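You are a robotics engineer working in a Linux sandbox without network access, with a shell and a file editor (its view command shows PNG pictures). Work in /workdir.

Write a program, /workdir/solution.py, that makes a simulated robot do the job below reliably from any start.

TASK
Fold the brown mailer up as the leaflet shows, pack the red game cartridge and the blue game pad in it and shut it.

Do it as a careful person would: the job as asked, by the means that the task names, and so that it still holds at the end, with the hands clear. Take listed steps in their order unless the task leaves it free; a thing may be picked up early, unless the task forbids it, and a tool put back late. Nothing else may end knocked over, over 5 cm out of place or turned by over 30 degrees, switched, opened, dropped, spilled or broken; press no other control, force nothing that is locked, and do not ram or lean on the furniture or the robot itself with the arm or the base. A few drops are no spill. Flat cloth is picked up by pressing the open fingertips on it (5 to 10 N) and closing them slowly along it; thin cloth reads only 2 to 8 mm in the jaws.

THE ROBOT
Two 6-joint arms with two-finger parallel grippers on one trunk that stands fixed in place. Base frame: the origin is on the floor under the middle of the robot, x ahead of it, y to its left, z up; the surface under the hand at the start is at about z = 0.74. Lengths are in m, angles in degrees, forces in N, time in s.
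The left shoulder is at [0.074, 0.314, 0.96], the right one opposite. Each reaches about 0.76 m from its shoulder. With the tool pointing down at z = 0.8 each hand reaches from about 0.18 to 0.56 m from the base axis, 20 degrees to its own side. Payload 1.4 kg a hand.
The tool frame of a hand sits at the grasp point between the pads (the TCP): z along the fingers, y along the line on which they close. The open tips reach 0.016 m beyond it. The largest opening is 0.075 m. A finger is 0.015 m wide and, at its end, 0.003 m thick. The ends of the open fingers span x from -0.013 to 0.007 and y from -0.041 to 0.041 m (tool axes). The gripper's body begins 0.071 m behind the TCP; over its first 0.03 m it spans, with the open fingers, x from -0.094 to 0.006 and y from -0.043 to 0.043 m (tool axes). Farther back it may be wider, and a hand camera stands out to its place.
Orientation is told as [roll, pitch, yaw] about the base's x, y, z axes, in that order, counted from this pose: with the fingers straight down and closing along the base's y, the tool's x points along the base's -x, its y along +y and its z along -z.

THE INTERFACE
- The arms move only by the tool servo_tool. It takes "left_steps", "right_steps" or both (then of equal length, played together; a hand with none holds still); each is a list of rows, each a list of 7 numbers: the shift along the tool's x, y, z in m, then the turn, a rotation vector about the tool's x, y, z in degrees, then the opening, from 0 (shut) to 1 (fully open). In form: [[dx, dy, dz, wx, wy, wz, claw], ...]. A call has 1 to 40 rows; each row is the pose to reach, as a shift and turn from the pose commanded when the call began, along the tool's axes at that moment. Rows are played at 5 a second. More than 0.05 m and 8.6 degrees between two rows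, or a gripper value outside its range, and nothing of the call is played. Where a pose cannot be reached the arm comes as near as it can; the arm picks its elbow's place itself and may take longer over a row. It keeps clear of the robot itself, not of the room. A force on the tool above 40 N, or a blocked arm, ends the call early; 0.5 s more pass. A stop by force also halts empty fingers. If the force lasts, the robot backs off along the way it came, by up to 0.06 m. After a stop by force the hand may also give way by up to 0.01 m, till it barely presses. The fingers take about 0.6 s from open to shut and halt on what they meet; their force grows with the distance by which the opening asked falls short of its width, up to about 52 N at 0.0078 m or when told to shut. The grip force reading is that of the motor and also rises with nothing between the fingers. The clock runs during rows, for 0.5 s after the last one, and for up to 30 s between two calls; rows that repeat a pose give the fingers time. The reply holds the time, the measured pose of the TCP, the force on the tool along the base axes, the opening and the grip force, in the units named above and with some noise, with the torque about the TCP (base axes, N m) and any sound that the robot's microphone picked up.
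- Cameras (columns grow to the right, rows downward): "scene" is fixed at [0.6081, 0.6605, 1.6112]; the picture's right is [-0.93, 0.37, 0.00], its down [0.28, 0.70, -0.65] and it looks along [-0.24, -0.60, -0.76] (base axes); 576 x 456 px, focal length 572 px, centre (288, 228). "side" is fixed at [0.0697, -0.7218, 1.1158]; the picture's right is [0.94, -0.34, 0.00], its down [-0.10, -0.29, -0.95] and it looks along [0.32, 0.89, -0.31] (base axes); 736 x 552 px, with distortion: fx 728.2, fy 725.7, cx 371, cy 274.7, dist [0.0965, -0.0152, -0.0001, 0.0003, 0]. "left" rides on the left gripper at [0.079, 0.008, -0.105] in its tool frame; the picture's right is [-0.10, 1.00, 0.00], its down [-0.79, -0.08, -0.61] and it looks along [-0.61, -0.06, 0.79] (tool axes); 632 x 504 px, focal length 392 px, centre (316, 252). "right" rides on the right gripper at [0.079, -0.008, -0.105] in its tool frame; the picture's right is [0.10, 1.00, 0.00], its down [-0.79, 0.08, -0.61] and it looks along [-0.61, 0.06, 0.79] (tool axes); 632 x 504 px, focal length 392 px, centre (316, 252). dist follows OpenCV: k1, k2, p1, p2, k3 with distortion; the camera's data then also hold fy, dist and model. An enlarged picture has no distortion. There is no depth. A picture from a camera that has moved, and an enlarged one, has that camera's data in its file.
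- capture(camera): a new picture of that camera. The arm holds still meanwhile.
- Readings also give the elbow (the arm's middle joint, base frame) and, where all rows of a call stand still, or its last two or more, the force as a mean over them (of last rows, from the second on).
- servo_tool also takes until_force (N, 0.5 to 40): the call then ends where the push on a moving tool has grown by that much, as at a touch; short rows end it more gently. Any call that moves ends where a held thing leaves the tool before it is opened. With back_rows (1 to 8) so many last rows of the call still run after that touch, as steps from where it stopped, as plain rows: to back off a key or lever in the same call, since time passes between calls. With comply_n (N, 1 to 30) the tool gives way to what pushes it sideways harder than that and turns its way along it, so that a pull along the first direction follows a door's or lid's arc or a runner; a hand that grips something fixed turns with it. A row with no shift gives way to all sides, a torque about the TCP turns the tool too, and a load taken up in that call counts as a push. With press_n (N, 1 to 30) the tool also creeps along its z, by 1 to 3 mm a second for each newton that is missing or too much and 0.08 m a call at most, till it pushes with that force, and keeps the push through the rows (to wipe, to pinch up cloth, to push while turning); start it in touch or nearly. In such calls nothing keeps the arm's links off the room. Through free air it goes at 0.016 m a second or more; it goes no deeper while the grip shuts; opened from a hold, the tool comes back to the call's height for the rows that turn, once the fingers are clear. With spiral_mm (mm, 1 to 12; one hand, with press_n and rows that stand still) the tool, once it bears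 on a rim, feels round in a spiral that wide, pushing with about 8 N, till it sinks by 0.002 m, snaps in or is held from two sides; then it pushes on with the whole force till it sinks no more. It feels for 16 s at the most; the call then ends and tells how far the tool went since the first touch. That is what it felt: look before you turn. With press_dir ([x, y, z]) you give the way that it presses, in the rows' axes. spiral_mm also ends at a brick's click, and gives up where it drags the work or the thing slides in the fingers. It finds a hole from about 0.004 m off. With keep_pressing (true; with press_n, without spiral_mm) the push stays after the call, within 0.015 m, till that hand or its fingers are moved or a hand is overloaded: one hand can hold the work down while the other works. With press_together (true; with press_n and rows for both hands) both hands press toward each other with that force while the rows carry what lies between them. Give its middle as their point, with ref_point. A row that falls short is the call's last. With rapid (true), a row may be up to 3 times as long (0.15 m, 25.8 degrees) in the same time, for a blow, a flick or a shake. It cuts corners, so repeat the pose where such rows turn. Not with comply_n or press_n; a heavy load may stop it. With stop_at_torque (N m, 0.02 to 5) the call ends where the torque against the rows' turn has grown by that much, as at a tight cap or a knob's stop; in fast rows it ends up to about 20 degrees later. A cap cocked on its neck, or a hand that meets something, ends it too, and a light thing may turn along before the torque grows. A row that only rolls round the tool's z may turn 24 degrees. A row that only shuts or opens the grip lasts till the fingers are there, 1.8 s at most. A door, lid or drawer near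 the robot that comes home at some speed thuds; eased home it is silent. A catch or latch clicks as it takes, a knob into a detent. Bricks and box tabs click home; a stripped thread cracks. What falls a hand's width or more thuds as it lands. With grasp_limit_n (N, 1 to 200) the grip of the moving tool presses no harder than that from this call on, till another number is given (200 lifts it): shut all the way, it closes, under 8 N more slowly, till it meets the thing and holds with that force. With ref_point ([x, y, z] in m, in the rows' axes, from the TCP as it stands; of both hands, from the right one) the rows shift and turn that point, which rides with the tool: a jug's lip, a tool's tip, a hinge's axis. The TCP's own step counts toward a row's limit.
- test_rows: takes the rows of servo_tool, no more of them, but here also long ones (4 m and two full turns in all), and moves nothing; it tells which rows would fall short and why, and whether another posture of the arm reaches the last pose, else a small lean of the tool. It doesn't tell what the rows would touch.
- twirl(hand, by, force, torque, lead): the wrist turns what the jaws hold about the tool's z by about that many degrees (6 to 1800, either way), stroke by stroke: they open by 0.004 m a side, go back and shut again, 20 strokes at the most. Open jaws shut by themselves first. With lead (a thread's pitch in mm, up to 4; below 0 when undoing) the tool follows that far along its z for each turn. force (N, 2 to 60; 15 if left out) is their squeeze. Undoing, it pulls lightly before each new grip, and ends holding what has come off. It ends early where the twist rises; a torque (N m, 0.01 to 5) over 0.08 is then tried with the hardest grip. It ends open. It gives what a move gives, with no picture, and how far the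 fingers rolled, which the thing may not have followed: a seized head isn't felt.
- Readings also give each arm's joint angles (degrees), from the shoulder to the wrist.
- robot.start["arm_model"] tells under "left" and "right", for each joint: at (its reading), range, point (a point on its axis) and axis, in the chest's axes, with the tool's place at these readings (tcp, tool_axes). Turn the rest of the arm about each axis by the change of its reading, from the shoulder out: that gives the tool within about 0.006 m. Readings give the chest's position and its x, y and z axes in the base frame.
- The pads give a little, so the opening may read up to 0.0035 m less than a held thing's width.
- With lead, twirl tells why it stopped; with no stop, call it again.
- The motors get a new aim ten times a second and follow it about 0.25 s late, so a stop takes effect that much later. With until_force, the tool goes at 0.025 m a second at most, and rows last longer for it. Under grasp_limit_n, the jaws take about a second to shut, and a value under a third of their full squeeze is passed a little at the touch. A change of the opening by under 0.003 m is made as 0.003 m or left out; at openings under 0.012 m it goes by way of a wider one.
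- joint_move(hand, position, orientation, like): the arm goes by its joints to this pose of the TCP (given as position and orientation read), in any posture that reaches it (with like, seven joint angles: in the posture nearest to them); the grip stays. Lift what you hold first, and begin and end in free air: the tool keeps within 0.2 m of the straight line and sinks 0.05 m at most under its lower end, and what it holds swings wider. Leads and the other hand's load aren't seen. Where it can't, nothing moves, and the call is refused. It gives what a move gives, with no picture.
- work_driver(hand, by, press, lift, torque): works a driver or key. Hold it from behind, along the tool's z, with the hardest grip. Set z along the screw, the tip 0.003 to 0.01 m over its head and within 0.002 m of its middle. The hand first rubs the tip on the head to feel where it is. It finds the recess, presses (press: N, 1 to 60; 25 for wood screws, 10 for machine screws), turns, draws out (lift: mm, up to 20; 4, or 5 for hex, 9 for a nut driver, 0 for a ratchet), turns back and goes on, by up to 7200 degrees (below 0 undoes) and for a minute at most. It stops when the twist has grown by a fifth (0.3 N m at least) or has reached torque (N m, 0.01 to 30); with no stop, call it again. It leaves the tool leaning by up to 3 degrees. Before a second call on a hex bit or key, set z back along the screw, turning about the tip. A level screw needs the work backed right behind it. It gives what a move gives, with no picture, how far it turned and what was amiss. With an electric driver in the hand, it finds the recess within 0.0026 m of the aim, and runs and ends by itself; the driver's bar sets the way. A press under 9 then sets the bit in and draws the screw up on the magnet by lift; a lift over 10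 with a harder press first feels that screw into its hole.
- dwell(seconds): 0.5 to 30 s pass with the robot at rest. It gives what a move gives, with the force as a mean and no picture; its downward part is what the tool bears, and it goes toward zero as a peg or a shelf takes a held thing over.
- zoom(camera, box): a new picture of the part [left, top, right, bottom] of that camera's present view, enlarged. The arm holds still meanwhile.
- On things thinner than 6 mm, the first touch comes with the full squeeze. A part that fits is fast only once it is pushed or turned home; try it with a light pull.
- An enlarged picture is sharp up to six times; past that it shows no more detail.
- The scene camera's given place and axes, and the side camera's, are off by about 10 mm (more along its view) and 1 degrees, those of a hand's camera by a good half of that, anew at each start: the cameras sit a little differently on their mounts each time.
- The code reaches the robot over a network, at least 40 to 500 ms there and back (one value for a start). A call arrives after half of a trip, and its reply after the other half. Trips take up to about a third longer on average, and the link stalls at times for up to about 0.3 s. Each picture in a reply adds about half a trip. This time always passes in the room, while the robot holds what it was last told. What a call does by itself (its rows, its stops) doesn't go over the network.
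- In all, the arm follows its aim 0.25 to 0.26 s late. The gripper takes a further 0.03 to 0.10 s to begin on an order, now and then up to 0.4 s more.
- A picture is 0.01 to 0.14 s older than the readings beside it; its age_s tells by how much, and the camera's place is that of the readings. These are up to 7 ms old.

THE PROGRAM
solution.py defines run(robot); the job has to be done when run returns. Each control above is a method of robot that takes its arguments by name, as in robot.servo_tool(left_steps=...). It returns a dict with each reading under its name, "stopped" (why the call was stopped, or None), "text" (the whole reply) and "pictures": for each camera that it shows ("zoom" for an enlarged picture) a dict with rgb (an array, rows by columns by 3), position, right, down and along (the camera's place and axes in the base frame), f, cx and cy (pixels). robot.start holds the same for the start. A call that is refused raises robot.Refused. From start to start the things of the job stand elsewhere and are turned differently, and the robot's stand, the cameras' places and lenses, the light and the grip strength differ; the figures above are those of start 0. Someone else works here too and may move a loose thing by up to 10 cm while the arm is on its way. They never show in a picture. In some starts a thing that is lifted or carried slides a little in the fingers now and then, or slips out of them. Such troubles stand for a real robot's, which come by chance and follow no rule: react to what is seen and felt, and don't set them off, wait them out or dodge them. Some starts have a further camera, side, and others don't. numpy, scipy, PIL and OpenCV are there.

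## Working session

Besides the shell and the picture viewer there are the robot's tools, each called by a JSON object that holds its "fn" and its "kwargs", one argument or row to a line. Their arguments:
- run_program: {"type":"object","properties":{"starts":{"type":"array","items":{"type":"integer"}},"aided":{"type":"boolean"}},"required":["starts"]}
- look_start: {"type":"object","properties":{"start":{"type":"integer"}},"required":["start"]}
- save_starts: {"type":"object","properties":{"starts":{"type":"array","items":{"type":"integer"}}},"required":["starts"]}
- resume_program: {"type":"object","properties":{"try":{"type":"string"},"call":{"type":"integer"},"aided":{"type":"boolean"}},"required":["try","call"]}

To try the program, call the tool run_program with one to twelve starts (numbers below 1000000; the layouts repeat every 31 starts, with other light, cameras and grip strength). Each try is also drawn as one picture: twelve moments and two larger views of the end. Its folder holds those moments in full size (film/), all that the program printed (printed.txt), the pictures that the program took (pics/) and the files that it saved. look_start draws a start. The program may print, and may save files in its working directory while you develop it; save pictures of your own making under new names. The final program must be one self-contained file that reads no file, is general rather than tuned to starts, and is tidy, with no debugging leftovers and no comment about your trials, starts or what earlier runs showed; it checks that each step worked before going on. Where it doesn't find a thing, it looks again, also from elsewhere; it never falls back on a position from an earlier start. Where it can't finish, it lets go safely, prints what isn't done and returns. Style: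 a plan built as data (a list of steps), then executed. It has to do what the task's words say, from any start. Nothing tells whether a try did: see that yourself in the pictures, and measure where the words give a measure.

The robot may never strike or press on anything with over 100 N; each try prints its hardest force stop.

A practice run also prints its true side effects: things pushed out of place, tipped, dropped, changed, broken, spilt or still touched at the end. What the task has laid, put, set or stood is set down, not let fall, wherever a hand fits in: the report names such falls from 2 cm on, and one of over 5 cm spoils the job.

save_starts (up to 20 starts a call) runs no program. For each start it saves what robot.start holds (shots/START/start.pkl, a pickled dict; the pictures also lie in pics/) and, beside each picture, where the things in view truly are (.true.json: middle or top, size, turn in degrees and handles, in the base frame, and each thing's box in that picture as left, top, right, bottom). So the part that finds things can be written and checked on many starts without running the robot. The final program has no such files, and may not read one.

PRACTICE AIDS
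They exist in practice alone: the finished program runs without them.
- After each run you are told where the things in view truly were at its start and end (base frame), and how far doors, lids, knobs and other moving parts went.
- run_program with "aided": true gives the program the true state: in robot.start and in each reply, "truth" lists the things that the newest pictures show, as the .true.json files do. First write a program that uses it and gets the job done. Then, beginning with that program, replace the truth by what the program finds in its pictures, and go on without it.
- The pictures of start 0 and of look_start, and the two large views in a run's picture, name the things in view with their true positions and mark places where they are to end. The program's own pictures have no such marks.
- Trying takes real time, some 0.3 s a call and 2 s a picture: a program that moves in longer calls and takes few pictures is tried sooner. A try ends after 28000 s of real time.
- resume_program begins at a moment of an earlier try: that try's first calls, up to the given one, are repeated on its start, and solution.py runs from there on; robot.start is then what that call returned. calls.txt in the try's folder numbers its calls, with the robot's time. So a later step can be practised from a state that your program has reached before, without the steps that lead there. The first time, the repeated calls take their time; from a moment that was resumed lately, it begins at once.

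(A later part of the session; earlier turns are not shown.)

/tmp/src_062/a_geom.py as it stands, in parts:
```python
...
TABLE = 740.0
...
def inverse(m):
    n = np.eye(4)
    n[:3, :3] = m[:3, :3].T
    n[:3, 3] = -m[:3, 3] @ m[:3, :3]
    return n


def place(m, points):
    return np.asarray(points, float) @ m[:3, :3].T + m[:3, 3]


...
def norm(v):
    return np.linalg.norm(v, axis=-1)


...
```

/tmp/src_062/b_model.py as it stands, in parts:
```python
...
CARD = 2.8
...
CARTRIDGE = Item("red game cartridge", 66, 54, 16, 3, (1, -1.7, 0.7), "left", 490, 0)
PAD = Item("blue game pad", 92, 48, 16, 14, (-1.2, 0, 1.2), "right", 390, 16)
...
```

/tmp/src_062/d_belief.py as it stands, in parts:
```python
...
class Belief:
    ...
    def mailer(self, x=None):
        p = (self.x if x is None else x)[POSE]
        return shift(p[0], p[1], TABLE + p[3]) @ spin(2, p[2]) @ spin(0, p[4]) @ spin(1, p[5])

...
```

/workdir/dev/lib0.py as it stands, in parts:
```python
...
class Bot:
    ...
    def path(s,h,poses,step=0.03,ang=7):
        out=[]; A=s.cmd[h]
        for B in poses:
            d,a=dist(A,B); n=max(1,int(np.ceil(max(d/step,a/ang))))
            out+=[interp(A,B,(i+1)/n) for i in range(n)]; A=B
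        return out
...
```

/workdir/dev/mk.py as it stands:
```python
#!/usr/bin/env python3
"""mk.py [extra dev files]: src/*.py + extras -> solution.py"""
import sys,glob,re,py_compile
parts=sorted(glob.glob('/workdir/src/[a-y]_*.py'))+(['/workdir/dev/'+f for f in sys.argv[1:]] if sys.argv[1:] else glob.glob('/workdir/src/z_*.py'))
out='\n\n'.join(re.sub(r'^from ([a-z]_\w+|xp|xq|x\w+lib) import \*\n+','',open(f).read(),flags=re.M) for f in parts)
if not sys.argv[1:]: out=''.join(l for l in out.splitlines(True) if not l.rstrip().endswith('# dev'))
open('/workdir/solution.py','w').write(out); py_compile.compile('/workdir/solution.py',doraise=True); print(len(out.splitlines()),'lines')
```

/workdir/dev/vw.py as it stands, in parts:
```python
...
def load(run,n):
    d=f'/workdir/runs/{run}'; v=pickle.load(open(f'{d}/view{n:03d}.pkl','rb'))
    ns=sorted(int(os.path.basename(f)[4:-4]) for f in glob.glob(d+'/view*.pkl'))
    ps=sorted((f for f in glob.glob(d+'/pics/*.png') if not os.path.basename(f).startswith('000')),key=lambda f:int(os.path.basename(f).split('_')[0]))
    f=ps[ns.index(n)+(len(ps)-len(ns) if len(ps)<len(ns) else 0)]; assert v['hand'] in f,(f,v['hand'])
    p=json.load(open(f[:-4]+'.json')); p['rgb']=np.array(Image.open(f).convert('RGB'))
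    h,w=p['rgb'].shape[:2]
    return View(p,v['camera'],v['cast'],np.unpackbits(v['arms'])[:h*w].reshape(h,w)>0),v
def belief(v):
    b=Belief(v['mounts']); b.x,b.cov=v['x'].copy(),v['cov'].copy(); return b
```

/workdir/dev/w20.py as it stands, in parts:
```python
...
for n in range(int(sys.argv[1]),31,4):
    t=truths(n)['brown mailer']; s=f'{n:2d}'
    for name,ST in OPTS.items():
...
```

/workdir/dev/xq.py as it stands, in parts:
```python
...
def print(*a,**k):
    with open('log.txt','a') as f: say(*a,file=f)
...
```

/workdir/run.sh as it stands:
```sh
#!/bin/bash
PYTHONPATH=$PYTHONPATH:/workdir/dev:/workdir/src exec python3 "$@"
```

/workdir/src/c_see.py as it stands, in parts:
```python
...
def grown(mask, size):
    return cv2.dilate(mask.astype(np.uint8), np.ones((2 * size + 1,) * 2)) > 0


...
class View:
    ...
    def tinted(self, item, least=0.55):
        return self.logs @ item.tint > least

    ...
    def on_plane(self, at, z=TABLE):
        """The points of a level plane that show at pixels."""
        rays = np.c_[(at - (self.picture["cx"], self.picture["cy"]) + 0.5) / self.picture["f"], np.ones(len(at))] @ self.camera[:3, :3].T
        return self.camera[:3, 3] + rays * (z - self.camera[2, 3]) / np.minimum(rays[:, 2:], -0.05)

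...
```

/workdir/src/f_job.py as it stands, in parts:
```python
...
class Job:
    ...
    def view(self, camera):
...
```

```bash
cd /workdir && cat dev/vw.py; ls runs/062_start128/pics | tail -8 | tr '\n' ' '; ls runs/062_start128/view*.pkl | tail -8 | tr '\n' ' '
```

```text
"""load(run,n) -> View, record"""
from dbg import *
from j_plan import *
import glob,json,os
def load(run,n):
    d=f'/workdir/runs/{run}'; v=pickle.load(open(f'{d}/view{n:03d}.pkl','rb'))
    ns=sorted(int(os.path.basename(f)[4:-4]) for f in glob.glob(d+'/view*.pkl'))
    ps=sorted((f for f in glob.glob(d+'/pics/*.png') if not os.path.basename(f).startswith('000')),key=lambda f:int(os.path.basename(f).split('_')[0]))
    f=ps[ns.index(n)+(len(ps)-len(ns) if len(ps)<len(ns) else 0)]; assert v['hand'] in f,(f,v['hand'])
    p=json.load(open(f[:-4]+'.json')); p['rgb']=np.array(Image.open(f).convert('RGB'))
    h,w=p['rgb'].shape[:2]
    return View(p,v['camera'],v['cast'],np.unpackbits(v['arms'])[:h*w].reshape(h,w)>0),v
def belief(v):
    b=Belief(v['mounts']); b.x,b.cov=v['x'].copy(),v['cov'].copy(); return b
530_right.json 530_right.png 536_left.json 536_left.png 550_left.json 550_left.png 553_scene.json 553_scene.png runs/062_start128/view440.pkl runs/062_start128/view451.pkl runs/062_start128/view459.pkl runs/062_start128/view465.pkl runs/062_start128/view471.pkl runs/062_start128/view473.pkl runs/062_start128/view479.pkl runs/062_start128/view492.pkl 
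```

```bash
cd /workdir && cat > dev/w24.py <<'EOF'
import sys; sys.path[:0]=['/workdir/src','/workdir/dev']
from vw import *
from builtins import print
import re
rows=[]
for log in sorted(glob.glob('/workdir/runs/0[5-7]*/log.txt')):
    run=log.split('/')[-2]
    for n in re.findall(r'#(\d+) packed',open(log).read()):
        try: view,v=load(run,int(n))
        except Exception as e: continue
        b=belief(v); M=b.mailer(); out=[]
        if v['step'] not in (16,17): continue
        item=(CARTRIDGE,PAD)[v['step']-16]; t=v['things'].get(item.name); m=v['things']['brown mailer']
        isin=norm(np.subtract(t['centre'][:2],m['centre'][:2]))<0.05
        z=TABLE+CARD+item.level+12
        for th in (0.4,0.55):
            mask=view.tinted(item,th)&~view.arms
            pts=place(inverse(M),view.on_plane(np.argwhere(mask)[:,::-1],z))[:,:2]; ins=pts[(abs(pts)<(78,52)).all(1)]
            hull=lambda p: cv2.contourArea(cv2.convexHull(np.float32(p))) if len(p)>3 else 0
            k,lab,st,mid=cv2.connectedComponentsWithStats(np.uint8(~grown(~grown(mask,3),3)))
            best=(0,0,0)
            for i in range(1,k):
                if st[i,4]<60: continue
                p=place(inverse(M),view.on_plane(np.argwhere(lab==i)[:,::-1],z))[:,:2]
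                if norm(p.mean(0))<80 and st[i,4]>best[0]: best=(st[i,4],int(hull(p)),round((abs(p)<(78,52)).all(1).mean(),2))
            out.append((len(ins),int(hull(ins)),best))
        rows.append((item.name[:3],isin,run,n,v['hand'][0],out))
for r in sorted(rows): print(r[0],int(r[1]),r[2].replace('_start','/'),r[3],r[4],*[f'| {a} {h} ({b[0]} {b[1]} {b[2]})' for a,h,b in r[5]])
EOF
./run.sh dev/w24.py > /tmp/w24.txt; wc -l /tmp/w24.txt; grep "^red" /tmp/w24.txt; grep "^blu 0" /tmp/w24.txt; grep "^blu 1" /tmp/w24.txt | sort -t'(' -k2 -n | head -12
```

```text
102 /tmp/w24.txt
red 0 059/103 339 l | 12 228 (0 0 0) | 0 0 (0 0 0)
red 0 059/103 343 r | 1 0 (0 0 0) | 0 0 (0 0 0)
red 0 062/124 361 l | 0 0 (0 0 0) | 0 0 (0 0 0)
red 0 062/124 364 r | 0 0 (0 0 0) | 0 0 (0 0 0)
red 0 062/141 351 l | 5351 3503 (5374 3503 1.0) | 4904 3416 (4922 3416 1.0)
red 0 062/141 354 r | 0 0 (0 0 0) | 0 0 (0 0 0)
red 0 062/141 357 l | 4 0 (0 0 0) | 0 0 (0 0 0)
red 0 062/141 360 r | 0 0 (0 0 0) | 0 0 (0 0 0)
red 1 055/35 462 l | 5366 3666 (5327 3481 1.0) | 4917 3609 (4904 3411 1.0)
red 1 055/40 360 l | 5730 3707 (5765 3707 1.0) | 5341 3646 (5363 3646 1.0)
red 1 055/44 362 l | 5327 3791 (5384 3791 1.0) | 4926 3653 (4947 3653 1.0)
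red 1 055/47 343 l | 5918 8526 (5965 3707 1.0) | 5439 3623 (5485 3623 1.0)
red 1 055/58 392 l | 5689 3672 (5706 3672 1.0) | 5356 3622 (5363 3622 1.0)
red 1 057/63 354 l | 7352 3734 (7367 3734 1.0) | 6875 3667 (6889 3667 1.0)
red 1 057/65 361 l | 6827 3703 (6867 3703 1.0) | 6455 3656 (6486 3656 1.0)
red 1 057/67 464 l | 6723 3717 (6744 3717 1.0) | 6360 3658 (6388 3658 1.0)
red 1 057/68 377 l | 4156 2524 (4181 2524 1.0) | 3908 2476 (3918 2476 1.0)
red 1 057/70 377 l | 4341 4339 (4345 2625 1.0) | 4084 2580 (4090 2580 1.0)
red 1 057/74 381 l | 1450 568 (1454 568 1.0) | 1356 538 (1364 538 1.0)
red 1 057/74 384 r | 6841 6656 (6876 3662 1.0) | 6484 3613 (6515 3613 1.0)
red 1 057/76 386 l | 6481 3699 (6520 3699 1.0) | 5992 3620 (6011 3620 1.0)
red 1 057/77 380 l | 2165 4071 (2081 868 1.0) | 1947 1251 (1860 818 1.0)
red 1 057/80 383 l | 6671 5354 (6700 3708 1.0) | 6252 3657 (6273 3657 1.0)
red 1 057/81 367 l | 3638 4031 (3792 2314 1.0) | 3394 2267 (3400 2267 1.0)
red 1 059/103 381 l | 5030 7641 (3654 1913 1.0) | 4608 3268 (3436 1812 1.0)
red 1 059/112 439 l | 2062 1061 (2069 1061 1.0) | 1921 1030 (1934 1030 1.0)
red 1 059/112 442 r | 6785 7827 (6800 3662 1.0) | 6422 3614 (6455 3614 1.0)
red 1 059/113 481 l | 6717 3689 (6742 3689 1.0) | 6337 3629 (6354 3629 1.0)
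red 1 059/84 397 l | 6124 3721 (6167 3721 1.0) | 5755 3633 (5774 3633 1.0)
red 1 059/86 405 l | 6199 3724 (6212 3724 1.0) | 5771 3656 (5790 3656 1.0)
red 1 059/87 357 l | 2053 1171 (2064 1171 1.0) | 1779 1139 (1792 1139 1.0)
red 1 059/87 360 r | 6285 3653 (6313 3653 1.0) | 5916 3598 (5943 3598 1.0)
red 1 059/88 395 l | 6296 3687 (6326 3687 1.0) | 5951 3639 (5967 3639 1.0)
red 1 059/90 381 l | 6358 3711 (6370 3711 1.0) | 5866 3663 (5905 3663 1.0)
red 1 059/91 369 l | 6879 3703 (6922 3703 1.0) | 6488 3643 (6518 3643 1.0)
red 1 059/96 389 l | 6443 3676 (6462 3676 1.0) | 6097 3634 (6132 3634 1.0)
red 1 059/98 410 l | 3864 2409 (3871 2409 1.0) | 3615 2355 (3628 2355 1.0)
red 1 062/114 370 l | 6463 3698 (6491 3698 1.0) | 6072 3645 (6094 3645 1.0)
red 1 062/117 378 l | 5942 3666 (5958 3666 1.0) | 5519 3615 (5536 3615 1.0)
red 1 062/120 377 l | 3113 4177 (3116 2342 1.0) | 2765 2280 (2780 2280 1.0)
red 1 062/124 387 l | 6638 3692 (6661 3692 1.0) | 6254 3618 (6274 3618 1.0)
red 1 062/125 357 l | 6540 3689 (6570 3689 1.0) | 6142 3634 (6149 3634 1.0)
red 1 062/126 393 l | 6758 3702 (6796 3702 1.0) | 6304 3615 (6316 3615 1.0)
red 1 062/128 384 l | 2722 6687 (1979 1229 1.0) | 2364 2207 (1748 1176 1.0)
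red 1 062/135 372 l | 2967 2249 (2737 1337 1.0) | 2769 2175 (2600 1293 1.0)
red 1 062/141 400 l | 2750 3730 (1767 1141 1.0) | 2392 2030 (1606 1085 1.0)
red 1 062/143 353 l | 6699 8135 (6753 3742 1.0) | 6312 3658 (6335 3658 1.0)
red 1 062/144 369 l | 6616 3662 (6660 3662 1.0) | 6291 3610 (6308 3610 1.0)
red 1 063/125 386 l | 12018 6774 (16803 11347 0.72) | 11359 6586 (15727 11040 0.72)
blu 0 057/67 482 r | 3834 1457 (4033 1457 1.0) | 3362 1416 (3458 1416 1.0)
blu 0 057/67 485 l | 3837 1496 (4028 1496 1.0) | 3073 1445 (3179 1445 1.0)
blu 0 057/70 392 r | 4371 1499 (4698 1499 1.0) | 3893 1457 (4067 1457 1.0)
blu 0 057/70 395 l | 3828 1477 (4083 1477 1.0) | 3360 1444 (3423 1444 1.0)
blu 0 057/77 392 r | 3944 1496 (4233 1496 1.0) | 3501 1460 (3685 1460 1.0)
blu 0 057/77 395 l | 1398 603 (1584 603 1.0) | 1165 471 (1312 471 1.0)
blu 0 059/113 494 r | 3673 1478 (3880 1478 1.0) | 3205 1432 (3273 1432 1.0)
blu 0 059/113 497 l | 3623 1466 (3760 1466 1.0) | 2540 1401 (2592 1401 1.0)
blu 0 062/114 387 r | 3958 1505 (4240 1505 1.0) | 3518 1454 (3670 1454 1.0)
blu 0 062/114 391 l | 3652 1459 (3845 1459 1.0) | 2613 1338 (2656 1249 1.0)
blu 0 062/135 389 r | 3871 1511 (4292 1511 1.0) | 3455 1466 (3683 1466 1.0)
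blu 0 062/135 393 l | 1863 1099 (1907 1099 1.0) | 1253 992 (1320 992 1.0)
blu 0 074/120 489 r | 13051 4097 (13110 4097 1.0) | 12665 4010 (12728 4010 1.0)
blu 1 059/86 429 r | 13704 4613 (13868 4581 1.0) | 13153 4513 (13325 4513 1.0)
blu 1 062/117 401 r | 13832 4745 (14026 4745 1.0) | 13260 4700 (13462 4611 1.0)
blu 1 062/143 377 r | 14220 4596 (14360 4493 1.0) | 13727 4522 (13899 4377 1.0)
blu 1 059/87 382 r | 14383 4645 (14558 4639 1.0) | 13766 4587 (13918 4564 1.0)
blu 1 062/126 413 r | 14348 4842 (14614 4842 1.0) | 13767 4789 (14020 4769 1.0)
blu 1 057/68 401 r | 14689 4811 (14787 4619 1.0) | 14103 4710 (14248 4525 1.0)
blu 1 059/103 403 r | 14754 4556 (14916 4556 1.0) | 14382 4509 (14586 4509 1.0)
blu 1 059/96 407 r | 14845 4671 (14967 4671 1.0) | 14575 4617 (14727 4617 1.0)
blu 1 059/84 420 r | 14878 4603 (15020 4603 1.0) | 14317 4551 (14602 4551 1.0)
blu 1 059/90 399 r | 14799 4712 (15022 4709 1.0) | 14158 4584 (14325 4584 1.0)
blu 1 057/70 418 r | 14805 4746 (15044 4746 1.0) | 14244 4656 (14507 4656 1.0)
blu 1 062/114 424 r | 14910 4619 (15058 4619 1.0) | 14461 4547 (14677 4547 1.0)
```

```bash
cd /workdir && sed -n '/== 15 /,/== 16 /p' runs/062_start141/log.txt | cut -c1-170
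```

```text
== 15 fold the left side ck322 t=678 cpu=53 [393.  11. -84.] Rbacear 90 Rinnwal 86 Rwaltop 94 Routwal 90 Rfroear 90 bac 89? fro 90 fla 30? Lbacear 90? Loutwal 90 Lfroear 
  item#330 left red [ 0.4 -0.2] [407.8 407.9] err [ 6.8 -7.1 -0.8]
  item#332 left red [ 0.5 -0.2] [409. 406.] err [ 8.  -9.  -0.4]
  #337 picked [-0.2  0.4  1.2 -0.  -0.   0.1] op52.8 | Rwaltop 93.1 Routwal 89.5 y 12
  #347 put [-1.5  0.9 -7.9 -0.1 -0.2 -0.3] op52.5 | Lwaltop 86.5 Linnwal 92.8 x 444 y -105 yaw -63
  see#351 l q0.03 d[0. 0. 0.] e[-51.2 108.7 -20.7]
  see#351 l q0.94 d[-2.9 -0.6 -1.2] e[ -1.2 -10.3  -1.5]
  #351 packed 1 of 3238 area False op72.6 | x 445 y -104 yaw -64
  see#354 r q0.88 d[0.2 0.4 0.1] e[-0.9 -9.9 -1.4]
  #354 packed 0 of 297 area False op72.9 | 
pack the cartridge: the red game cartridge is not in the mailer
  see#357 l q0.98 d[1.5 0.9 0.1] e[ 0.5 -9.  -1.3]
  #357 packed 4 of 606 area 3.6161509342491627e-06 op72.6 | 
  see#360 r q0.91 d[-1.  -0.2 -0. ] e[-0.4 -9.2 -1.3]
  #360 packed 0 of 308 area False op72.9 | 
  see#363 r q0.97 d[-0.9 -1.1 -0.3] e[ -1.4 -10.3  -1.6]
  see#371 r q0.83 d[ 5.5 -0.1  0.2] e[ -0.9 -10.3  -0.7]
  item#373 scene red None None 
  item#375 left red None None 
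  item#377 left red [0.5 0.1] [376.8 126. ] err [ 1.8 -9.  -0.4]
  item#379 left red [0.3 0.3] [377.9 128.3] err [ 2.9 -6.7 -0.7]
  item#381 left red [0.3 0.3] [378.  128.5] err [ 3.  -6.5 -0.7]
  #386 picked [ 1.4 -1.4  2.2  0.4  0.1  0.1] op52.8 | bac 89.7 lid 1.5 x 397 y 5 yaw -90
  #396 put [-7.   5.2 -6.7 -1.  -1.5  0.1] op52.8 | lid -2.6 x 394 y 4 yaw -88 til 1
  see#400 l q1.0 d[-2.3 -5.9  1.1] e[-1.3 -4.3 -1.7] POSE!
  #400 packed 2750 of 2752 area 3730.761165540067 op73.9 | lid -1.3 fro 89.5 y 5 yaw -87 til 0
== 16 pack the cartridge ck400 t=838 cpu=64 [394.   5. -87.] Rbacear 89? Rinnwal 86 Rwaltop 93 Routwal 90? Rfroear 89? bac 89 fro 90 fla 30 Lbacear 89 Loutwal 90 Lfroear 
```

```bash
cd /workdir && (./run.sh dev/dry2.py 22 11 & ./run.sh dev/dry2.py 22 26 & ./run.sh dev/dry2.py 3 0 1 2 3 4 5 6 7 8 9 10 12 13 14 15 | cut -c1-150 & wait) 2>&1 | cut -c1-200; python3 dev/mk.py; grep -c "# dev" solution.py; cp solution.py dev/solution_076.py
```

```text
11 [517. -23. 129.] t=944 pics=68 cpu=50 ['red(30, -8, 90)', 'blu(51, -18, 0)', 'red(10, -5, 0)', 'blu(10, -5, 0)'] 
26 [ 461.  108. -109.] t=914 pics=67 cpu=52 ['blu(20, -5, 0)', 'red(10, -5, 0)', 'blu(10, -5, 0)'] 
0 [307.  98. -77.] t=84 pics=13 cpu=7 ['red(10, -5, 0)', 'blu(10, -5, 0)'] {'red': array([460., 380.]), 'blu': array([ 440., -340.])}
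1 [400.  13. -31.] t=70 pics=12 cpu=6 ['blu(10, -5, 0)'] {'blu': array([ 400., -340.])}
2 [ 486. -116.  -89.] t=87 pics=13 cpu=6 ['red(10, -5, 0)', 'blu(10, -5, 0)'] {'red': array([460., 340.]), 'blu': array([ 360., -380.])}
3 [354. 161.  25.] t=74 pics=12 cpu=6 ['blu(10, -5, 0)'] {'blu': array([ 380., -340.])}
4 [467.  50. 113.] t=74 pics=12 cpu=6 ['blu(10, -5, 0)'] {'blu': array([ 510., -340.])}
5 [ 294.  -28. -103.] t=77 pics=13 cpu=6 ['red(10, -5, 0)', 'blu(10, -5, 0)'] {'red': array([400., 340.]), 'blu': array([ 460., -340.])}
6 [ 382. -158.  -97.] t=80 pics=13 cpu=6 ['red(10, -5, 0)', 'blu(10, -5, 0)'] {'red': array([460., 340.]), 'blu': array([ 460., -380.])}
7 [480. -96.  96.] t=73 pics=12 cpu=6 ['blu(10, -5, 0)'] {'blu': array([ 400., -380.])}
8 [ 386. -126.  -73.] t=82 pics=13 cpu=6 ['red(10, -5, 0)', 'blu(10, -5, 0)'] {'red': array([460., 340.]), 'blu': array([ 360., -380.])}
9 [ 484.   60. -160.] t=88 pics=13 cpu=5 ['red(10, -5, 0)', 'blu(10, -5, 0)'] {'red': array([360., 340.]), 'blu': array([ 460., -340.])}
10 [ 366.   61. -113.] t=70 pics=12 cpu=6 ['blu(10, -5, 0)'] {'blu': array([ 460., -340.])}
12 [408. -32. -56.] t=87 pics=13 cpu=6 ['red(10, -5, 0)', 'blu(10, -5, 0)'] {'red': array([460., 340.]), 'blu': array([ 380., -340.])}
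13 [485.  96. -84.] t=85 pics=13 cpu=6 ['red(10, -5, 0)', 'blu(10, -5, 0)'] {'red': array([460., 400.]), 'blu': array([ 420., -340.])}
14 [462. -84.  61.] t=90 pics=13 cpu=6 ['red(10, -5, 0)', 'blu(30, -8, 0)'] {'red': array([460., 340.]), 'blu': array([ 460., -360.])}
15 [458.  41. -47.] t=87 pics=13 cpu=6 ['red(10, -5, 0)', 'blu(10, -5, 0)'] {'red': array([360., 360.]), 'blu': array([ 360., -340.])}
2048 lines
0
```

{"fn": "run_program", "kwargs": {
  "starts": [184,185,186,187,188,189,190,191,192,193,194,197],
  "aided": false
}}

```text
start 184: the program ran to its end; ended at 970 s after 477 calls; force stops 0; side effects: none; picture: runs/076_start184/film.png
truly, at the start (base frame, m): brown mailer middle [0.303, -0.084, 0.741], turned -71.0 degrees; red game cartridge middle [0.361, 0.136, 0.748], turned -60.0 degrees; brown mailer inside top [0.306, -0.083, 0.743], turned -71.0 degrees; blue game pad middle [0.432, -0.29, 0.748], turned 118.0 degrees; brown mailer left outer wall middle [0.265, 0.022, 0.741], turned to -0.0 degrees (shut 90.0, open 0.0); brown mailer left wall top middle [0.255, 0.052, 0.741], turned to -0.0 degrees (shut 90.0, open 0.0); brown mailer left inner wall middle [0.244, 0.082, 0.741], turned to -0.0 degrees (shut 90.0, open 0.0); brown mailer left back ear middle [0.341, 0.036, 0.741], turned to 0.0 degrees (shut 90.0, open 0.0); brown mailer left front ear middle [0.197, -0.014, 0.741], turned to -0.0 degrees (shut 90.0, open 0.0); brown mailer back wall middle [0.376, -0.059, 0.741], turned to -0.0 degrees (shut 90.0, open 0.0); brown mailer front wall middle [0.229, -0.11, 0.741], turned to 0.0 degrees (shut 90.0, open 0.0); brown mailer left lid wing middle [0.418, 0.055, 0.741], turned to 0.0 degrees (shut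 90.0, open 0.0); brown mailer lid middle [0.448, -0.033, 0.741], turned to -0.0 degrees (shut 90.0, open 0.0); brown mailer right outer wall middle [0.34, -0.191, 0.741], turned to -0.0 degrees (shut 90.0, open 0.0); brown mailer right back ear middle [0.408, -0.155, 0.741], turned to 0.0 degrees (shut 90.0, open 0.0); brown mailer right front ear middle [0.264, -0.205, 0.741], turned to -0.0 degrees (shut 90.0, open 0.0)
truly, at the end (base frame, m): brown mailer middle [0.392, 0.003, 0.741], turned -85.0 degrees; red game cartridge middle [0.403, -0.003, 0.751], turned -175.0 degrees; brown mailer inside top [0.396, 0.003, 0.743], turned -85.0 degrees; blue game pad middle [0.391, 0.003, 0.767], turned -175.0 degrees; brown mailer right wall top middle [0.399, -0.077, 0.799], turned to 90.9 degrees (shut 90.0, open 0.0); brown mailer left wall top middle [0.386, 0.083, 0.8], turned to 86.7 degrees (shut 90.0, open 0.0); brown mailer right front ear middle [0.371, -0.079, 0.769], turned to 89.4 degrees (shut 90.0, open 0.0); brown mailer right outer wall middle [0.4, -0.08, 0.771], turned to 89.5 degrees (shut 90.0, open 0.0); brown mailer left front ear middle [0.358, 0.08, 0.769], turned to 89.4 degrees (shut 90.0, open 0.0); brown mailer left outer wall middle [0.385, 0.086, 0.771], turned to 89.5 degrees (shut 90.0, open 0.0); brown mailer right inner wall middle [0.399, -0.073, 0.771], turned to 88.3 degrees (shut 90.0, open 0.0); brown mailer right lid wing middle [0.4, -0.065, 0.776], turned to 98.6 degrees (shut 90.0, open 0.0); brown mailer left inner wall middle [0.386, 0.079, 0.772], turned to 92.5 degrees (shut 90.0, open 0.0); brown mailer right back ear middle [0.426, -0.075, 0.769], turned to 89.4 degrees (shut 90.0, open 0.0); brown mailer left lid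 wing middle [0.388, 0.071, 0.777], turned to 100.4 degrees (shut 90.0, open 0.0); brown mailer left back ear middle [0.413, 0.085, 0.769], turned to 89.4 degrees (shut 90.0, open 0.0)
truly, parts that move: brown mailer left outer wall turns from 90 (shut) to 0 (open) degrees: -0 at the start, -0 to 90.4 on the way, 89.5 at the end; brown mailer left wall top turns from 90 (shut) to 0 (open) degrees: -0 at the start, -0 to 99 on the way, 86.7 at the end; brown mailer left inner wall turns from 90 (shut) to 0 (open) degrees: -0 at the start, -0 to 110.8 on the way, 92.5 at the end; brown mailer left back ear turns from 90 (shut) to 0 (open) degrees: 0 at the start, -10.1 to 149 on the way, 89.4 at the end; brown mailer left front ear turns from 90 (shut) to 0 (open) degrees: -0 at the start, -46.1 to 147.5 on the way, 89.4 at the end; brown mailer back wall turns from 90 (shut) to 0 (open) degrees: -0 at the start, -0.1 to 128.9 on the way, 91.3 at the end; brown mailer front wall turns from 90 (shut) to 0 (open) degrees: 0 at the start, 0 to 153 on the way, 89.1 at the end; brown mailer left lid wing turns from 90 (shut) to 0 (open) degrees: 0 at the start, 0 to 170.2 on the way, 100.4 at the end
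The mailer is folded, packed and shut.

start 185: the program ran to its end; ended at 1338 s after 533 calls; force stops 0; side effects: none; picture: runs/076_start185/film.png
truly, at the start (base frame, m): brown mailer middle [0.418, -0.069, 0.741], turned 102.0 degrees; red game cartridge middle [0.566, 0.174, 0.748], turned -162.0 degrees; brown mailer inside top [0.414, -0.07, 0.743], turned 102.0 degrees; blue game pad middle [0.538, -0.351, 0.748], turned 17.0 degrees; folded yellow t-shirt middle [0.586, 0.625, 0.771], turned -89.0 degrees; folded yellow t-shirt middle [0.578, 0.617, 0.75], turned -91.0 degrees; brown mailer left lid wing middle [0.286, -0.191, 0.741], turned to 0.0 degrees (shut 90.0, open 0.0); brown mailer left inner wall middle [0.454, -0.242, 0.741], turned to -0.0 degrees (shut 90.0, open 0.0); brown mailer left back ear middle [0.364, -0.184, 0.741], turned to 0.0 degrees (shut 90.0, open 0.0); brown mailer right inner wall middle [0.383, 0.104, 0.741], turned to -0.0 degrees (shut 90.0, open 0.0); brown mailer left wall top middle [0.447, -0.211, 0.741], turned to -0.0 degrees (shut 90.0, open 0.0)
truly, at the end (base frame, m): brown mailer middle [0.388, 0.002, 0.741], turned -85.0 degrees; red game cartridge middle [0.398, -0.005, 0.751], turned -175.0 degrees; brown mailer inside top [0.392, 0.002, 0.743], turned -85.0 degrees; blue game pad middle [0.387, 0.004, 0.767], turned -174.0 degrees; brown mailer left wall top middle [0.38, 0.082, 0.8], turned to 87.4 degrees (shut 90.0, open 0.0); brown mailer right wall top middle [0.395, -0.078, 0.8], turned to 86.7 degrees (shut 90.0, open 0.0); brown mailer right front ear middle [0.367, -0.08, 0.769], turned to 89.4 degrees (shut 90.0, open 0.0); brown mailer left front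 ear middle [0.352, 0.079, 0.769], turned to 89.4 degrees (shut 90.0, open 0.0); brown mailer left outer wall middle [0.38, 0.085, 0.771], turned to 89.5 degrees (shut 90.0, open 0.0); brown mailer right outer wall middle [0.395, -0.081, 0.771], turned to 89.5 degrees (shut 90.0, open 0.0); brown mailer left inner wall middle [0.381, 0.078, 0.772], turned to 91.8 degrees (shut 90.0, open 0.0); brown mailer right inner wall middle [0.394, -0.074, 0.772], turned to 92.5 degrees (shut 90.0, open 0.0); brown mailer left lid wing middle [0.383, 0.072, 0.776], turned to 94.4 degrees (shut 90.0, open 0.0); brown mailer left back ear middle [0.407, 0.084, 0.769], turned to 89.4 degrees (shut 90.0, open 0.0); brown mailer right lid wing middle [0.395, -0.066, 0.777], turned to 100.0 degrees (shut 90.0, open 0.0); brown mailer right back ear middle [0.422, -0.076, 0.769], turned to 89.4 degrees (shut 90.0, open 0.0)
truly, parts that move: brown mailer left lid wing turns from 90 (shut) to 0 (open) degrees: 0 at the start, 0 to 159.4 on the way, 94.4 at the end; brown mailer left inner wall turns from 90 (shut) to 0 (open) degrees: -0 at the start, -0 to 112.5 on the way, 91.8 at the end; brown mailer left back ear turns from 90 (shut) to 0 (open) degrees: 0 at the start, -9.4 to 137.9 on the way, 89.4 at the end; brown mailer right inner wall turns from 90 (shut) to 0 (open) degrees: -0 at the start, -0 to 110.1 on the way, 92.5 at the end; brown mailer left wall top turns from 90 (shut) to 0 (open) degrees: -0 at the start, -0 to 99.1 on the way, 87.4 at the end; brown mailer right wall top turns from 90 (shut) to 0 (open) degrees: -0 at the start, -0 to 99 on the way, 86.7 at the end; brown mailer right outer wall turns from 90 (shut) to 0 (open) degrees: -0 at the start, -1.5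 to 90.4 on the way, 89.5 at the end; brown mailer right back ear turns from 90 (shut) to 0 (open) degrees: 0 at the start, 0 to 138.1 on the way, 89.4 at the end
The mailer is folded, packed and shut.

start 186: the program ran to its end; ended at 1169 s after 488 calls; force stops 0; side effects: none; picture: runs/076_start186/film.png
truly, at the start (base frame, m): brown mailer middle [0.307, 0.098, 0.741], turned -77.0 degrees; red game cartridge middle [0.547, 0.276, 0.748], turned -61.0 degrees; brown mailer inside top [0.311, 0.098, 0.743], turned -77.0 degrees; blue game pad middle [0.434, -0.257, 0.748], turned 16.0 degrees; brown mailer right inner wall middle [0.345, -0.074, 0.741], turned to -0.0 degrees (shut 90.0, open 0.0); brown mailer right wall top middle [0.338, -0.044, 0.741], turned to -0.0 degrees (shut 90.0, open 0.0); brown mailer right outer wall middle [0.331, -0.012, 0.741], turned to -0.0 degrees (shut 90.0, open 0.0); brown mailer right front ear middle [0.254, -0.018, 0.741], turned to -0.0 degrees (shut 90.0, open 0.0); brown mailer right back ear middle [0.404, 0.016, 0.741], turned to 0.0 degrees (shut 90.0, open 0.0); brown mailer front wall middle [0.231, 0.081, 0.741], turned to 0.0 degrees (shut 90.0, open 0.0); brown mailer right lid wing middle [0.478, 0.041, 0.741], turned to 0.0 degrees (shut 90.0, open 0.0); brown mailer back wall middle [0.383, 0.115, 0.741], turned to -0.0 degrees (shut 90.0, open 0.0); brown mailer lid middle [0.458, 0.131, 0.741], turned to -0.0 degrees (shut 90.0, open 0.0); folded yellow t-shirt middle [0.486, 0.775, 0.771], turned -89.0 degrees; folded yellow t-shirt middle [0.478, 0.767, 0.75], turned -91.0 degrees; brown mailer left inner wall middle [0.268, 0.27, 0.741], turned to -0.0 degrees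 (shut 90.0, open 0.0)
truly, at the end (base frame, m): brown mailer middle [0.399, -0.005, 0.741], turned -85.0 degrees; red game cartridge middle [0.41, -0.011, 0.751], turned -176.0 degrees; brown mailer inside top [0.403, -0.004, 0.743], turned -85.0 degrees; blue game pad middle [0.397, -0.006, 0.767], turned -174.0 degrees; brown mailer left wall top middle [0.393, 0.075, 0.8], turned to 88.4 degrees (shut 90.0, open 0.0); brown mailer right wall top middle [0.406, -0.085, 0.799], turned to 92.9 degrees (shut 90.0, open 0.0); brown mailer right front ear middle [0.378, -0.087, 0.769], turned to 89.4 degrees (shut 90.0, open 0.0); brown mailer left front ear middle [0.365, 0.073, 0.769], turned to 89.4 degrees (shut 90.0, open 0.0); brown mailer left outer wall middle [0.393, 0.079, 0.771], turned to 89.5 degrees (shut 90.0, open 0.0); brown mailer right outer wall middle [0.406, -0.088, 0.771], turned to 89.5 degrees (shut 90.0, open 0.0); brown mailer left inner wall middle [0.393, 0.072, 0.772], turned to 90.9 degrees (shut 90.0, open 0.0); brown mailer right inner wall middle [0.405, -0.081, 0.771], turned to 86.4 degrees (shut 90.0, open 0.0); brown mailer left lid wing middle [0.395, 0.065, 0.776], turned to 95.7 degrees (shut 90.0, open 0.0); brown mailer right lid wing middle [0.406, -0.074, 0.776], turned to 96.9 degrees (shut 90.0, open 0.0); brown mailer left back ear middle [0.42, 0.077, 0.769], turned to 89.4 degrees (shut 90.0, open 0.0); brown mailer right back ear middle [0.433, -0.082, 0.769], turned to 89.4 degrees (shut 90.0, open 0.0)
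truly, parts that move: brown mailer right inner wall turns from 90 (shut) to 0 (open) degrees: -0 at the start, -0 to 103.4 on the way, 86.4 at the end; brown mailer right wall top turns from 90 (shut) to 0 (open) degrees: -0 at the start, -0 to 99.3 on the way, 92.9 at the end; brown mailer right outer wall turns from 90 (shut) to 0 (open) degrees: -0 at the start, -0.1 to 90.4 on the way, 89.5 at the end; brown mailer right front ear turns from 90 (shut) to 0 (open) degrees: -0 at the start, -46.4 to 150.5 on the way, 89.4 at the end; brown mailer right back ear turns from 90 (shut) to 0 (open) degrees: 0 at the start, 0 to 139.7 on the way, 89.4 at the end; brown mailer front wall turns from 90 (shut) to 0 (open) degrees: 0 at the start, 0 to 153.1 on the way, 89.1 at the end; brown mailer right lid wing turns from 90 (shut) to 0 (open) degrees: 0 at the start, 0 to 164.2 on the way, 96.9 at the end; brown mailer back wall turns from 90 (shut) to 0 (open) degrees: -0 at the start, -0.1 to 128.4 on the way, 91.3 at the end
The mailer is folded, packed and shut.

start 187: the program ran to its end; ended at 1022 s after 487 calls; force stops 0; side effects: none; picture: runs/076_start187/film.png
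truly, at the start (base frame, m): brown mailer middle [0.4, 0.013, 0.741], turned -31.0 degrees; red game cartridge middle [0.45, 0.408, 0.748], turned -113.0 degrees; brown mailer inside top [0.402, 0.016, 0.743], turned -31.0 degrees; blue game pad middle [0.408, -0.226, 0.748], turned 160.0 degrees; brown mailer left back ear middle [0.352, 0.13, 0.741], turned to 0.0 degrees (shut 90.0, open 0.0); brown mailer left inner wall middle [0.248, 0.102, 0.741], turned to -0.0 degrees (shut 90.0, open 0.0); brown mailer left wall top middle [0.275, 0.086, 0.741], turned to -0.0 degrees (shut 90.0, open 0.0); brown mailer left outer wall middle [0.303, 0.07, 0.741], turned to -0.0 degrees (shut 90.0, open 0.0); brown mailer left lid wing middle [0.398, 0.193, 0.741], turned to 0.0 degrees (shut 90.0, open 0.0); brown mailer left front ear middle [0.274, -0.002, 0.741], turned to -0.0 degrees (shut 90.0, open 0.0); brown mailer back wall middle [0.44, 0.08, 0.741], turned to -0.0 degrees (shut 90.0, open 0.0); brown mailer lid middle [0.478, 0.146, 0.741], turned to -0.0 degrees (shut 90.0, open 0.0); brown mailer front wall middle [0.36, -0.054, 0.741], turned to 0.0 degrees (shut 90.0, open 0.0); brown mailer tuck flap middle [0.515, 0.208, 0.741], turned to -0.0 degrees (shut 90.0, open 0.0); brown mailer right back ear middle [0.526, 0.027, 0.741], turned to 0.0 degrees (shut 90.0, open 0.0); brown mailer right lid wing middle [0.558, 0.098, 0.741], turned to 0.0 degrees (shut 90.0, open 0.0)
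truly, at the end (base frame, m): brown mailer middle [0.388, 0.002, 0.741], turned -84.0 degrees; red game cartridge middle [0.399, -0.002, 0.751], turned -173.0 degrees; brown mailer inside top [0.392, 0.003, 0.743], turned -84.0 degrees; blue game pad middle [0.386, 0.003, 0.767], turned -173.0 degrees; brown mailer right wall top middle [0.397, -0.077, 0.799], turned to 92.9 degrees (shut 90.0, open 0.0); brown mailer left wall top middle [0.379, 0.082, 0.799], turned to 93.5 degrees (shut 90.0, open 0.0); brown mailer right front ear middle [0.369, -0.081, 0.769], turned to 89.4 degrees (shut 90.0, open 0.0); brown mailer left front ear middle [0.351, 0.079, 0.769], turned to 89.4 degrees (shut 90.0, open 0.0); brown mailer right outer wall middle [0.397, -0.081, 0.771], turned to 89.5 degrees (shut 90.0, open 0.0); brown mailer left outer wall middle [0.379, 0.085, 0.771], turned to 89.5 degrees (shut 90.0, open 0.0); brown mailer right inner wall middle [0.397, -0.074, 0.771], turned to 86.4 degrees (shut 90.0, open 0.0); brown mailer left inner wall middle [0.38, 0.078, 0.771], turned to 85.8 degrees (shut 90.0, open 0.0); brown mailer right lid wing middle [0.397, -0.067, 0.776], turned to 95.3 degrees (shut 90.0, open 0.0); brown mailer left lid wing middle [0.382, 0.071, 0.776], turned to 98.5 degrees (shut 90.0, open 0.0); brown mailer left back ear middle [0.406, 0.085, 0.769], turned to 89.4 degrees (shut 90.0, open 0.0); brown mailer right back ear middle [0.424, -0.074, 0.769], turned to 89.4 degrees (shut 90.0, open 0.0)
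truly, parts that move: brown mailer left back ear turns from 90 (shut) to 0 (open) degrees: 0 at the start, -10 to 149.4 on the way, 89.4 at the end; brown mailer left inner wall turns from 90 (shut) to 0 (open) degrees: -0 at the start, -0 to 110.9 on the way, 85.8 at the end; brown mailer left wall top turns from 90 (shut) to 0 (open) degrees: -0 at the start, -0 to 98.9 on the way, 93.5 at the end; brown mailer left outer wall turns from 90 (shut) to 0 (open) degrees: -0 at the start, -0 to 90.4 on the way, 89.5 at the end; brown mailer left lid wing turns from 90 (shut) to 0 (open) degrees: 0 at the start, -0.1 to 166.9 on the way, 98.5 at the end; brown mailer left front ear turns from 90 (shut) to 0 (open) degrees: -0 at the start, -46.9 to 148.7 on the way, 89.4 at the end; brown mailer back wall turns from 90 (shut) to 0 (open) degrees: -0 at the start, -0.1 to 129.1 on the way, 91.3 at the end; brown mailer lid turns from 90 (shut) to 0 (open) degrees: -0 at the start, -6.9 to 91.5 on the way, 91.5 at the end
The mailer is folded, packed and shut.

start 188: the program ran to its end; ended at 1070 s after 526 calls; force stops 0; side effects: none; picture: runs/076_start188/film.png
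truly, at the start (base frame, m): brown mailer middle [0.486, -0.117, 0.741], turned -89.0 degrees; red game cartridge middle [0.497, 0.155, 0.748], turned 41.0 degrees; brown mailer inside top [0.49, -0.117, 0.743], turned -89.0 degrees; blue game pad middle [0.574, -0.389, 0.748], turned -35.0 degrees; folded yellow t-shirt middle [0.586, 0.625, 0.771], turned -89.0 degrees; folded yellow t-shirt middle [0.578, 0.617, 0.75], turned -91.0 degrees; brown mailer right inner wall middle [0.489, -0.293, 0.741], turned to -0.0 degrees (shut 90.0, open 0.0); brown mailer right front ear middle [0.412, -0.219, 0.741], turned to -0.0 degrees (shut 90.0, open 0.0); brown mailer right wall top middle [0.489, -0.261, 0.741], turned to -0.0 degrees (shut 90.0, open 0.0)
truly, at the end (base frame, m): brown mailer middle [0.386, 0.003, 0.741], turned -88.0 degrees; red game cartridge middle [0.396, -0.003, 0.751], turned 2.0 degrees; brown mailer inside top [0.39, 0.003, 0.743], turned -88.0 degrees; blue game pad middle [0.386, 0.007, 0.767], turned 4.0 degrees; brown mailer left wall top middle [0.383, 0.083, 0.8], turned to 85.7 degrees (shut 90.0, open 0.0); brown mailer right wall top middle [0.388, -0.078, 0.799], turned to 92.6 degrees (shut 90.0, open 0.0); brown mailer left front ear middle [0.355, 0.082, 0.769], turned to 89.4 degrees (shut 90.0, open 0.0); brown mailer right front ear middle [0.36, -0.078, 0.769], turned to 89.4 degrees (shut 90.0, open 0.0); brown mailer left outer wall middle [0.383, 0.086, 0.771], turned to 89.5 degrees (shut 90.0, open 0.0); brown mailer right outer wall middle [0.388, -0.081, 0.771], turned to 89.5 degrees (shut 90.0, open 0.0); brown mailer left inner wall middle [0.383, 0.079, 0.772], turned to 93.6 degrees (shut 90.0, open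 0.0); brown mailer right inner wall middle [0.388, -0.074, 0.771], turned to 86.7 degrees (shut 90.0, open 0.0); brown mailer left lid wing middle [0.385, 0.072, 0.776], turned to 96.9 degrees (shut 90.0, open 0.0); brown mailer right lid wing middle [0.389, -0.067, 0.776], turned to 96.9 degrees (shut 90.0, open 0.0); brown mailer left back ear middle [0.41, 0.084, 0.769], turned to 89.4 degrees (shut 90.0, open 0.0); brown mailer right back ear middle [0.415, -0.077, 0.769], turned to 89.4 degrees (shut 90.0, open 0.0)
truly, parts that move: brown mailer right inner wall turns from 90 (shut) to 0 (open) degrees: -0 at the start, -0 to 111.4 on the way, 86.7 at the end; brown mailer right front ear turns from 90 (shut) to 0 (open) degrees: -0 at the start, -46.6 to 140.1 on the way, 89.4 at the end; brown mailer right wall top turns from 90 (shut) to 0 (open) degrees: -0 at the start, -0 to 99.2 on the way, 92.6 at the end; brown mailer left inner wall turns from 90 (shut) to 0 (open) degrees: -0 at the start, -0 to 110.5 on the way, 93.6 at the end; brown mailer left wall top turns from 90 (shut) to 0 (open) degrees: -0 at the start, -0 to 98.8 on the way, 85.7 at the end; brown mailer left front ear turns from 90 (shut) to 0 (open) degrees: -0 at the start, -46.6 to 147.7 on the way, 89.4 at the end; brown mailer left outer wall turns from 90 (shut) to 0 (open) degrees: -0 at the start, -1.5 to 90.4 on the way, 89.5 at the end; brown mailer right outer wall turns from 90 (shut) to 0 (open) degrees: -0 at the start, -0 to 90.4 on the way, 89.5 at the end
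The mailer is folded, packed and shut.

start 189: the program ran to its end; ended at 1287 s after 526 calls; force stops 0; side effects: none; picture: runs/076_start189/film.png
truly, at the start (base frame, m): brown mailer middle [0.354, 0.16, 0.741], turned 25.0 degrees; red game cartridge middle [0.491, 0.365, 0.748], turned 108.0 degrees; brown mailer inside top [0.352, 0.164, 0.743], turned 25.0 degrees; blue game pad middle [0.388, -0.234, 0.748], turned -28.0 degrees; brown mailer left front ear middle [0.294, 0.049, 0.741], turned to -0.0 degrees (shut 90.0, open 0.0); brown mailer left wall top middle [0.223, 0.1, 0.741], turned to -0.0 degrees (shut 90.0, open 0.0); brown mailer left inner wall middle [0.194, 0.086, 0.741], turned to -0.0 degrees (shut 90.0, open 0.0); brown mailer left outer wall middle [0.252, 0.113, 0.741], turned to -0.0 degrees (shut 90.0, open 0.0); brown mailer front wall middle [0.387, 0.09, 0.741], turned to 0.0 degrees (shut 90.0, open 0.0); brown mailer left back ear middle [0.23, 0.187, 0.741], turned to 0.0 degrees (shut 90.0, open 0.0); brown mailer tuck flap middle [0.259, 0.367, 0.741], turned to -0.0 degrees (shut 90.0, open 0.0); brown mailer right front ear middle [0.478, 0.134, 0.741], turned to -0.0 degrees (shut 90.0, open 0.0); brown mailer back wall middle [0.321, 0.231, 0.741], turned to -0.0 degrees (shut 90.0, open 0.0); brown mailer lid middle [0.289, 0.301, 0.741], turned to -0.0 degrees (shut 90.0, open 0.0); brown mailer left lid wing middle [0.205, 0.262, 0.741], turned to 0.0 degrees (shut 90.0, open 0.0); brown mailer right lid wing middle [0.374, 0.34, 0.741], turned to 0.0 degrees (shut 90.0, open 0.0)
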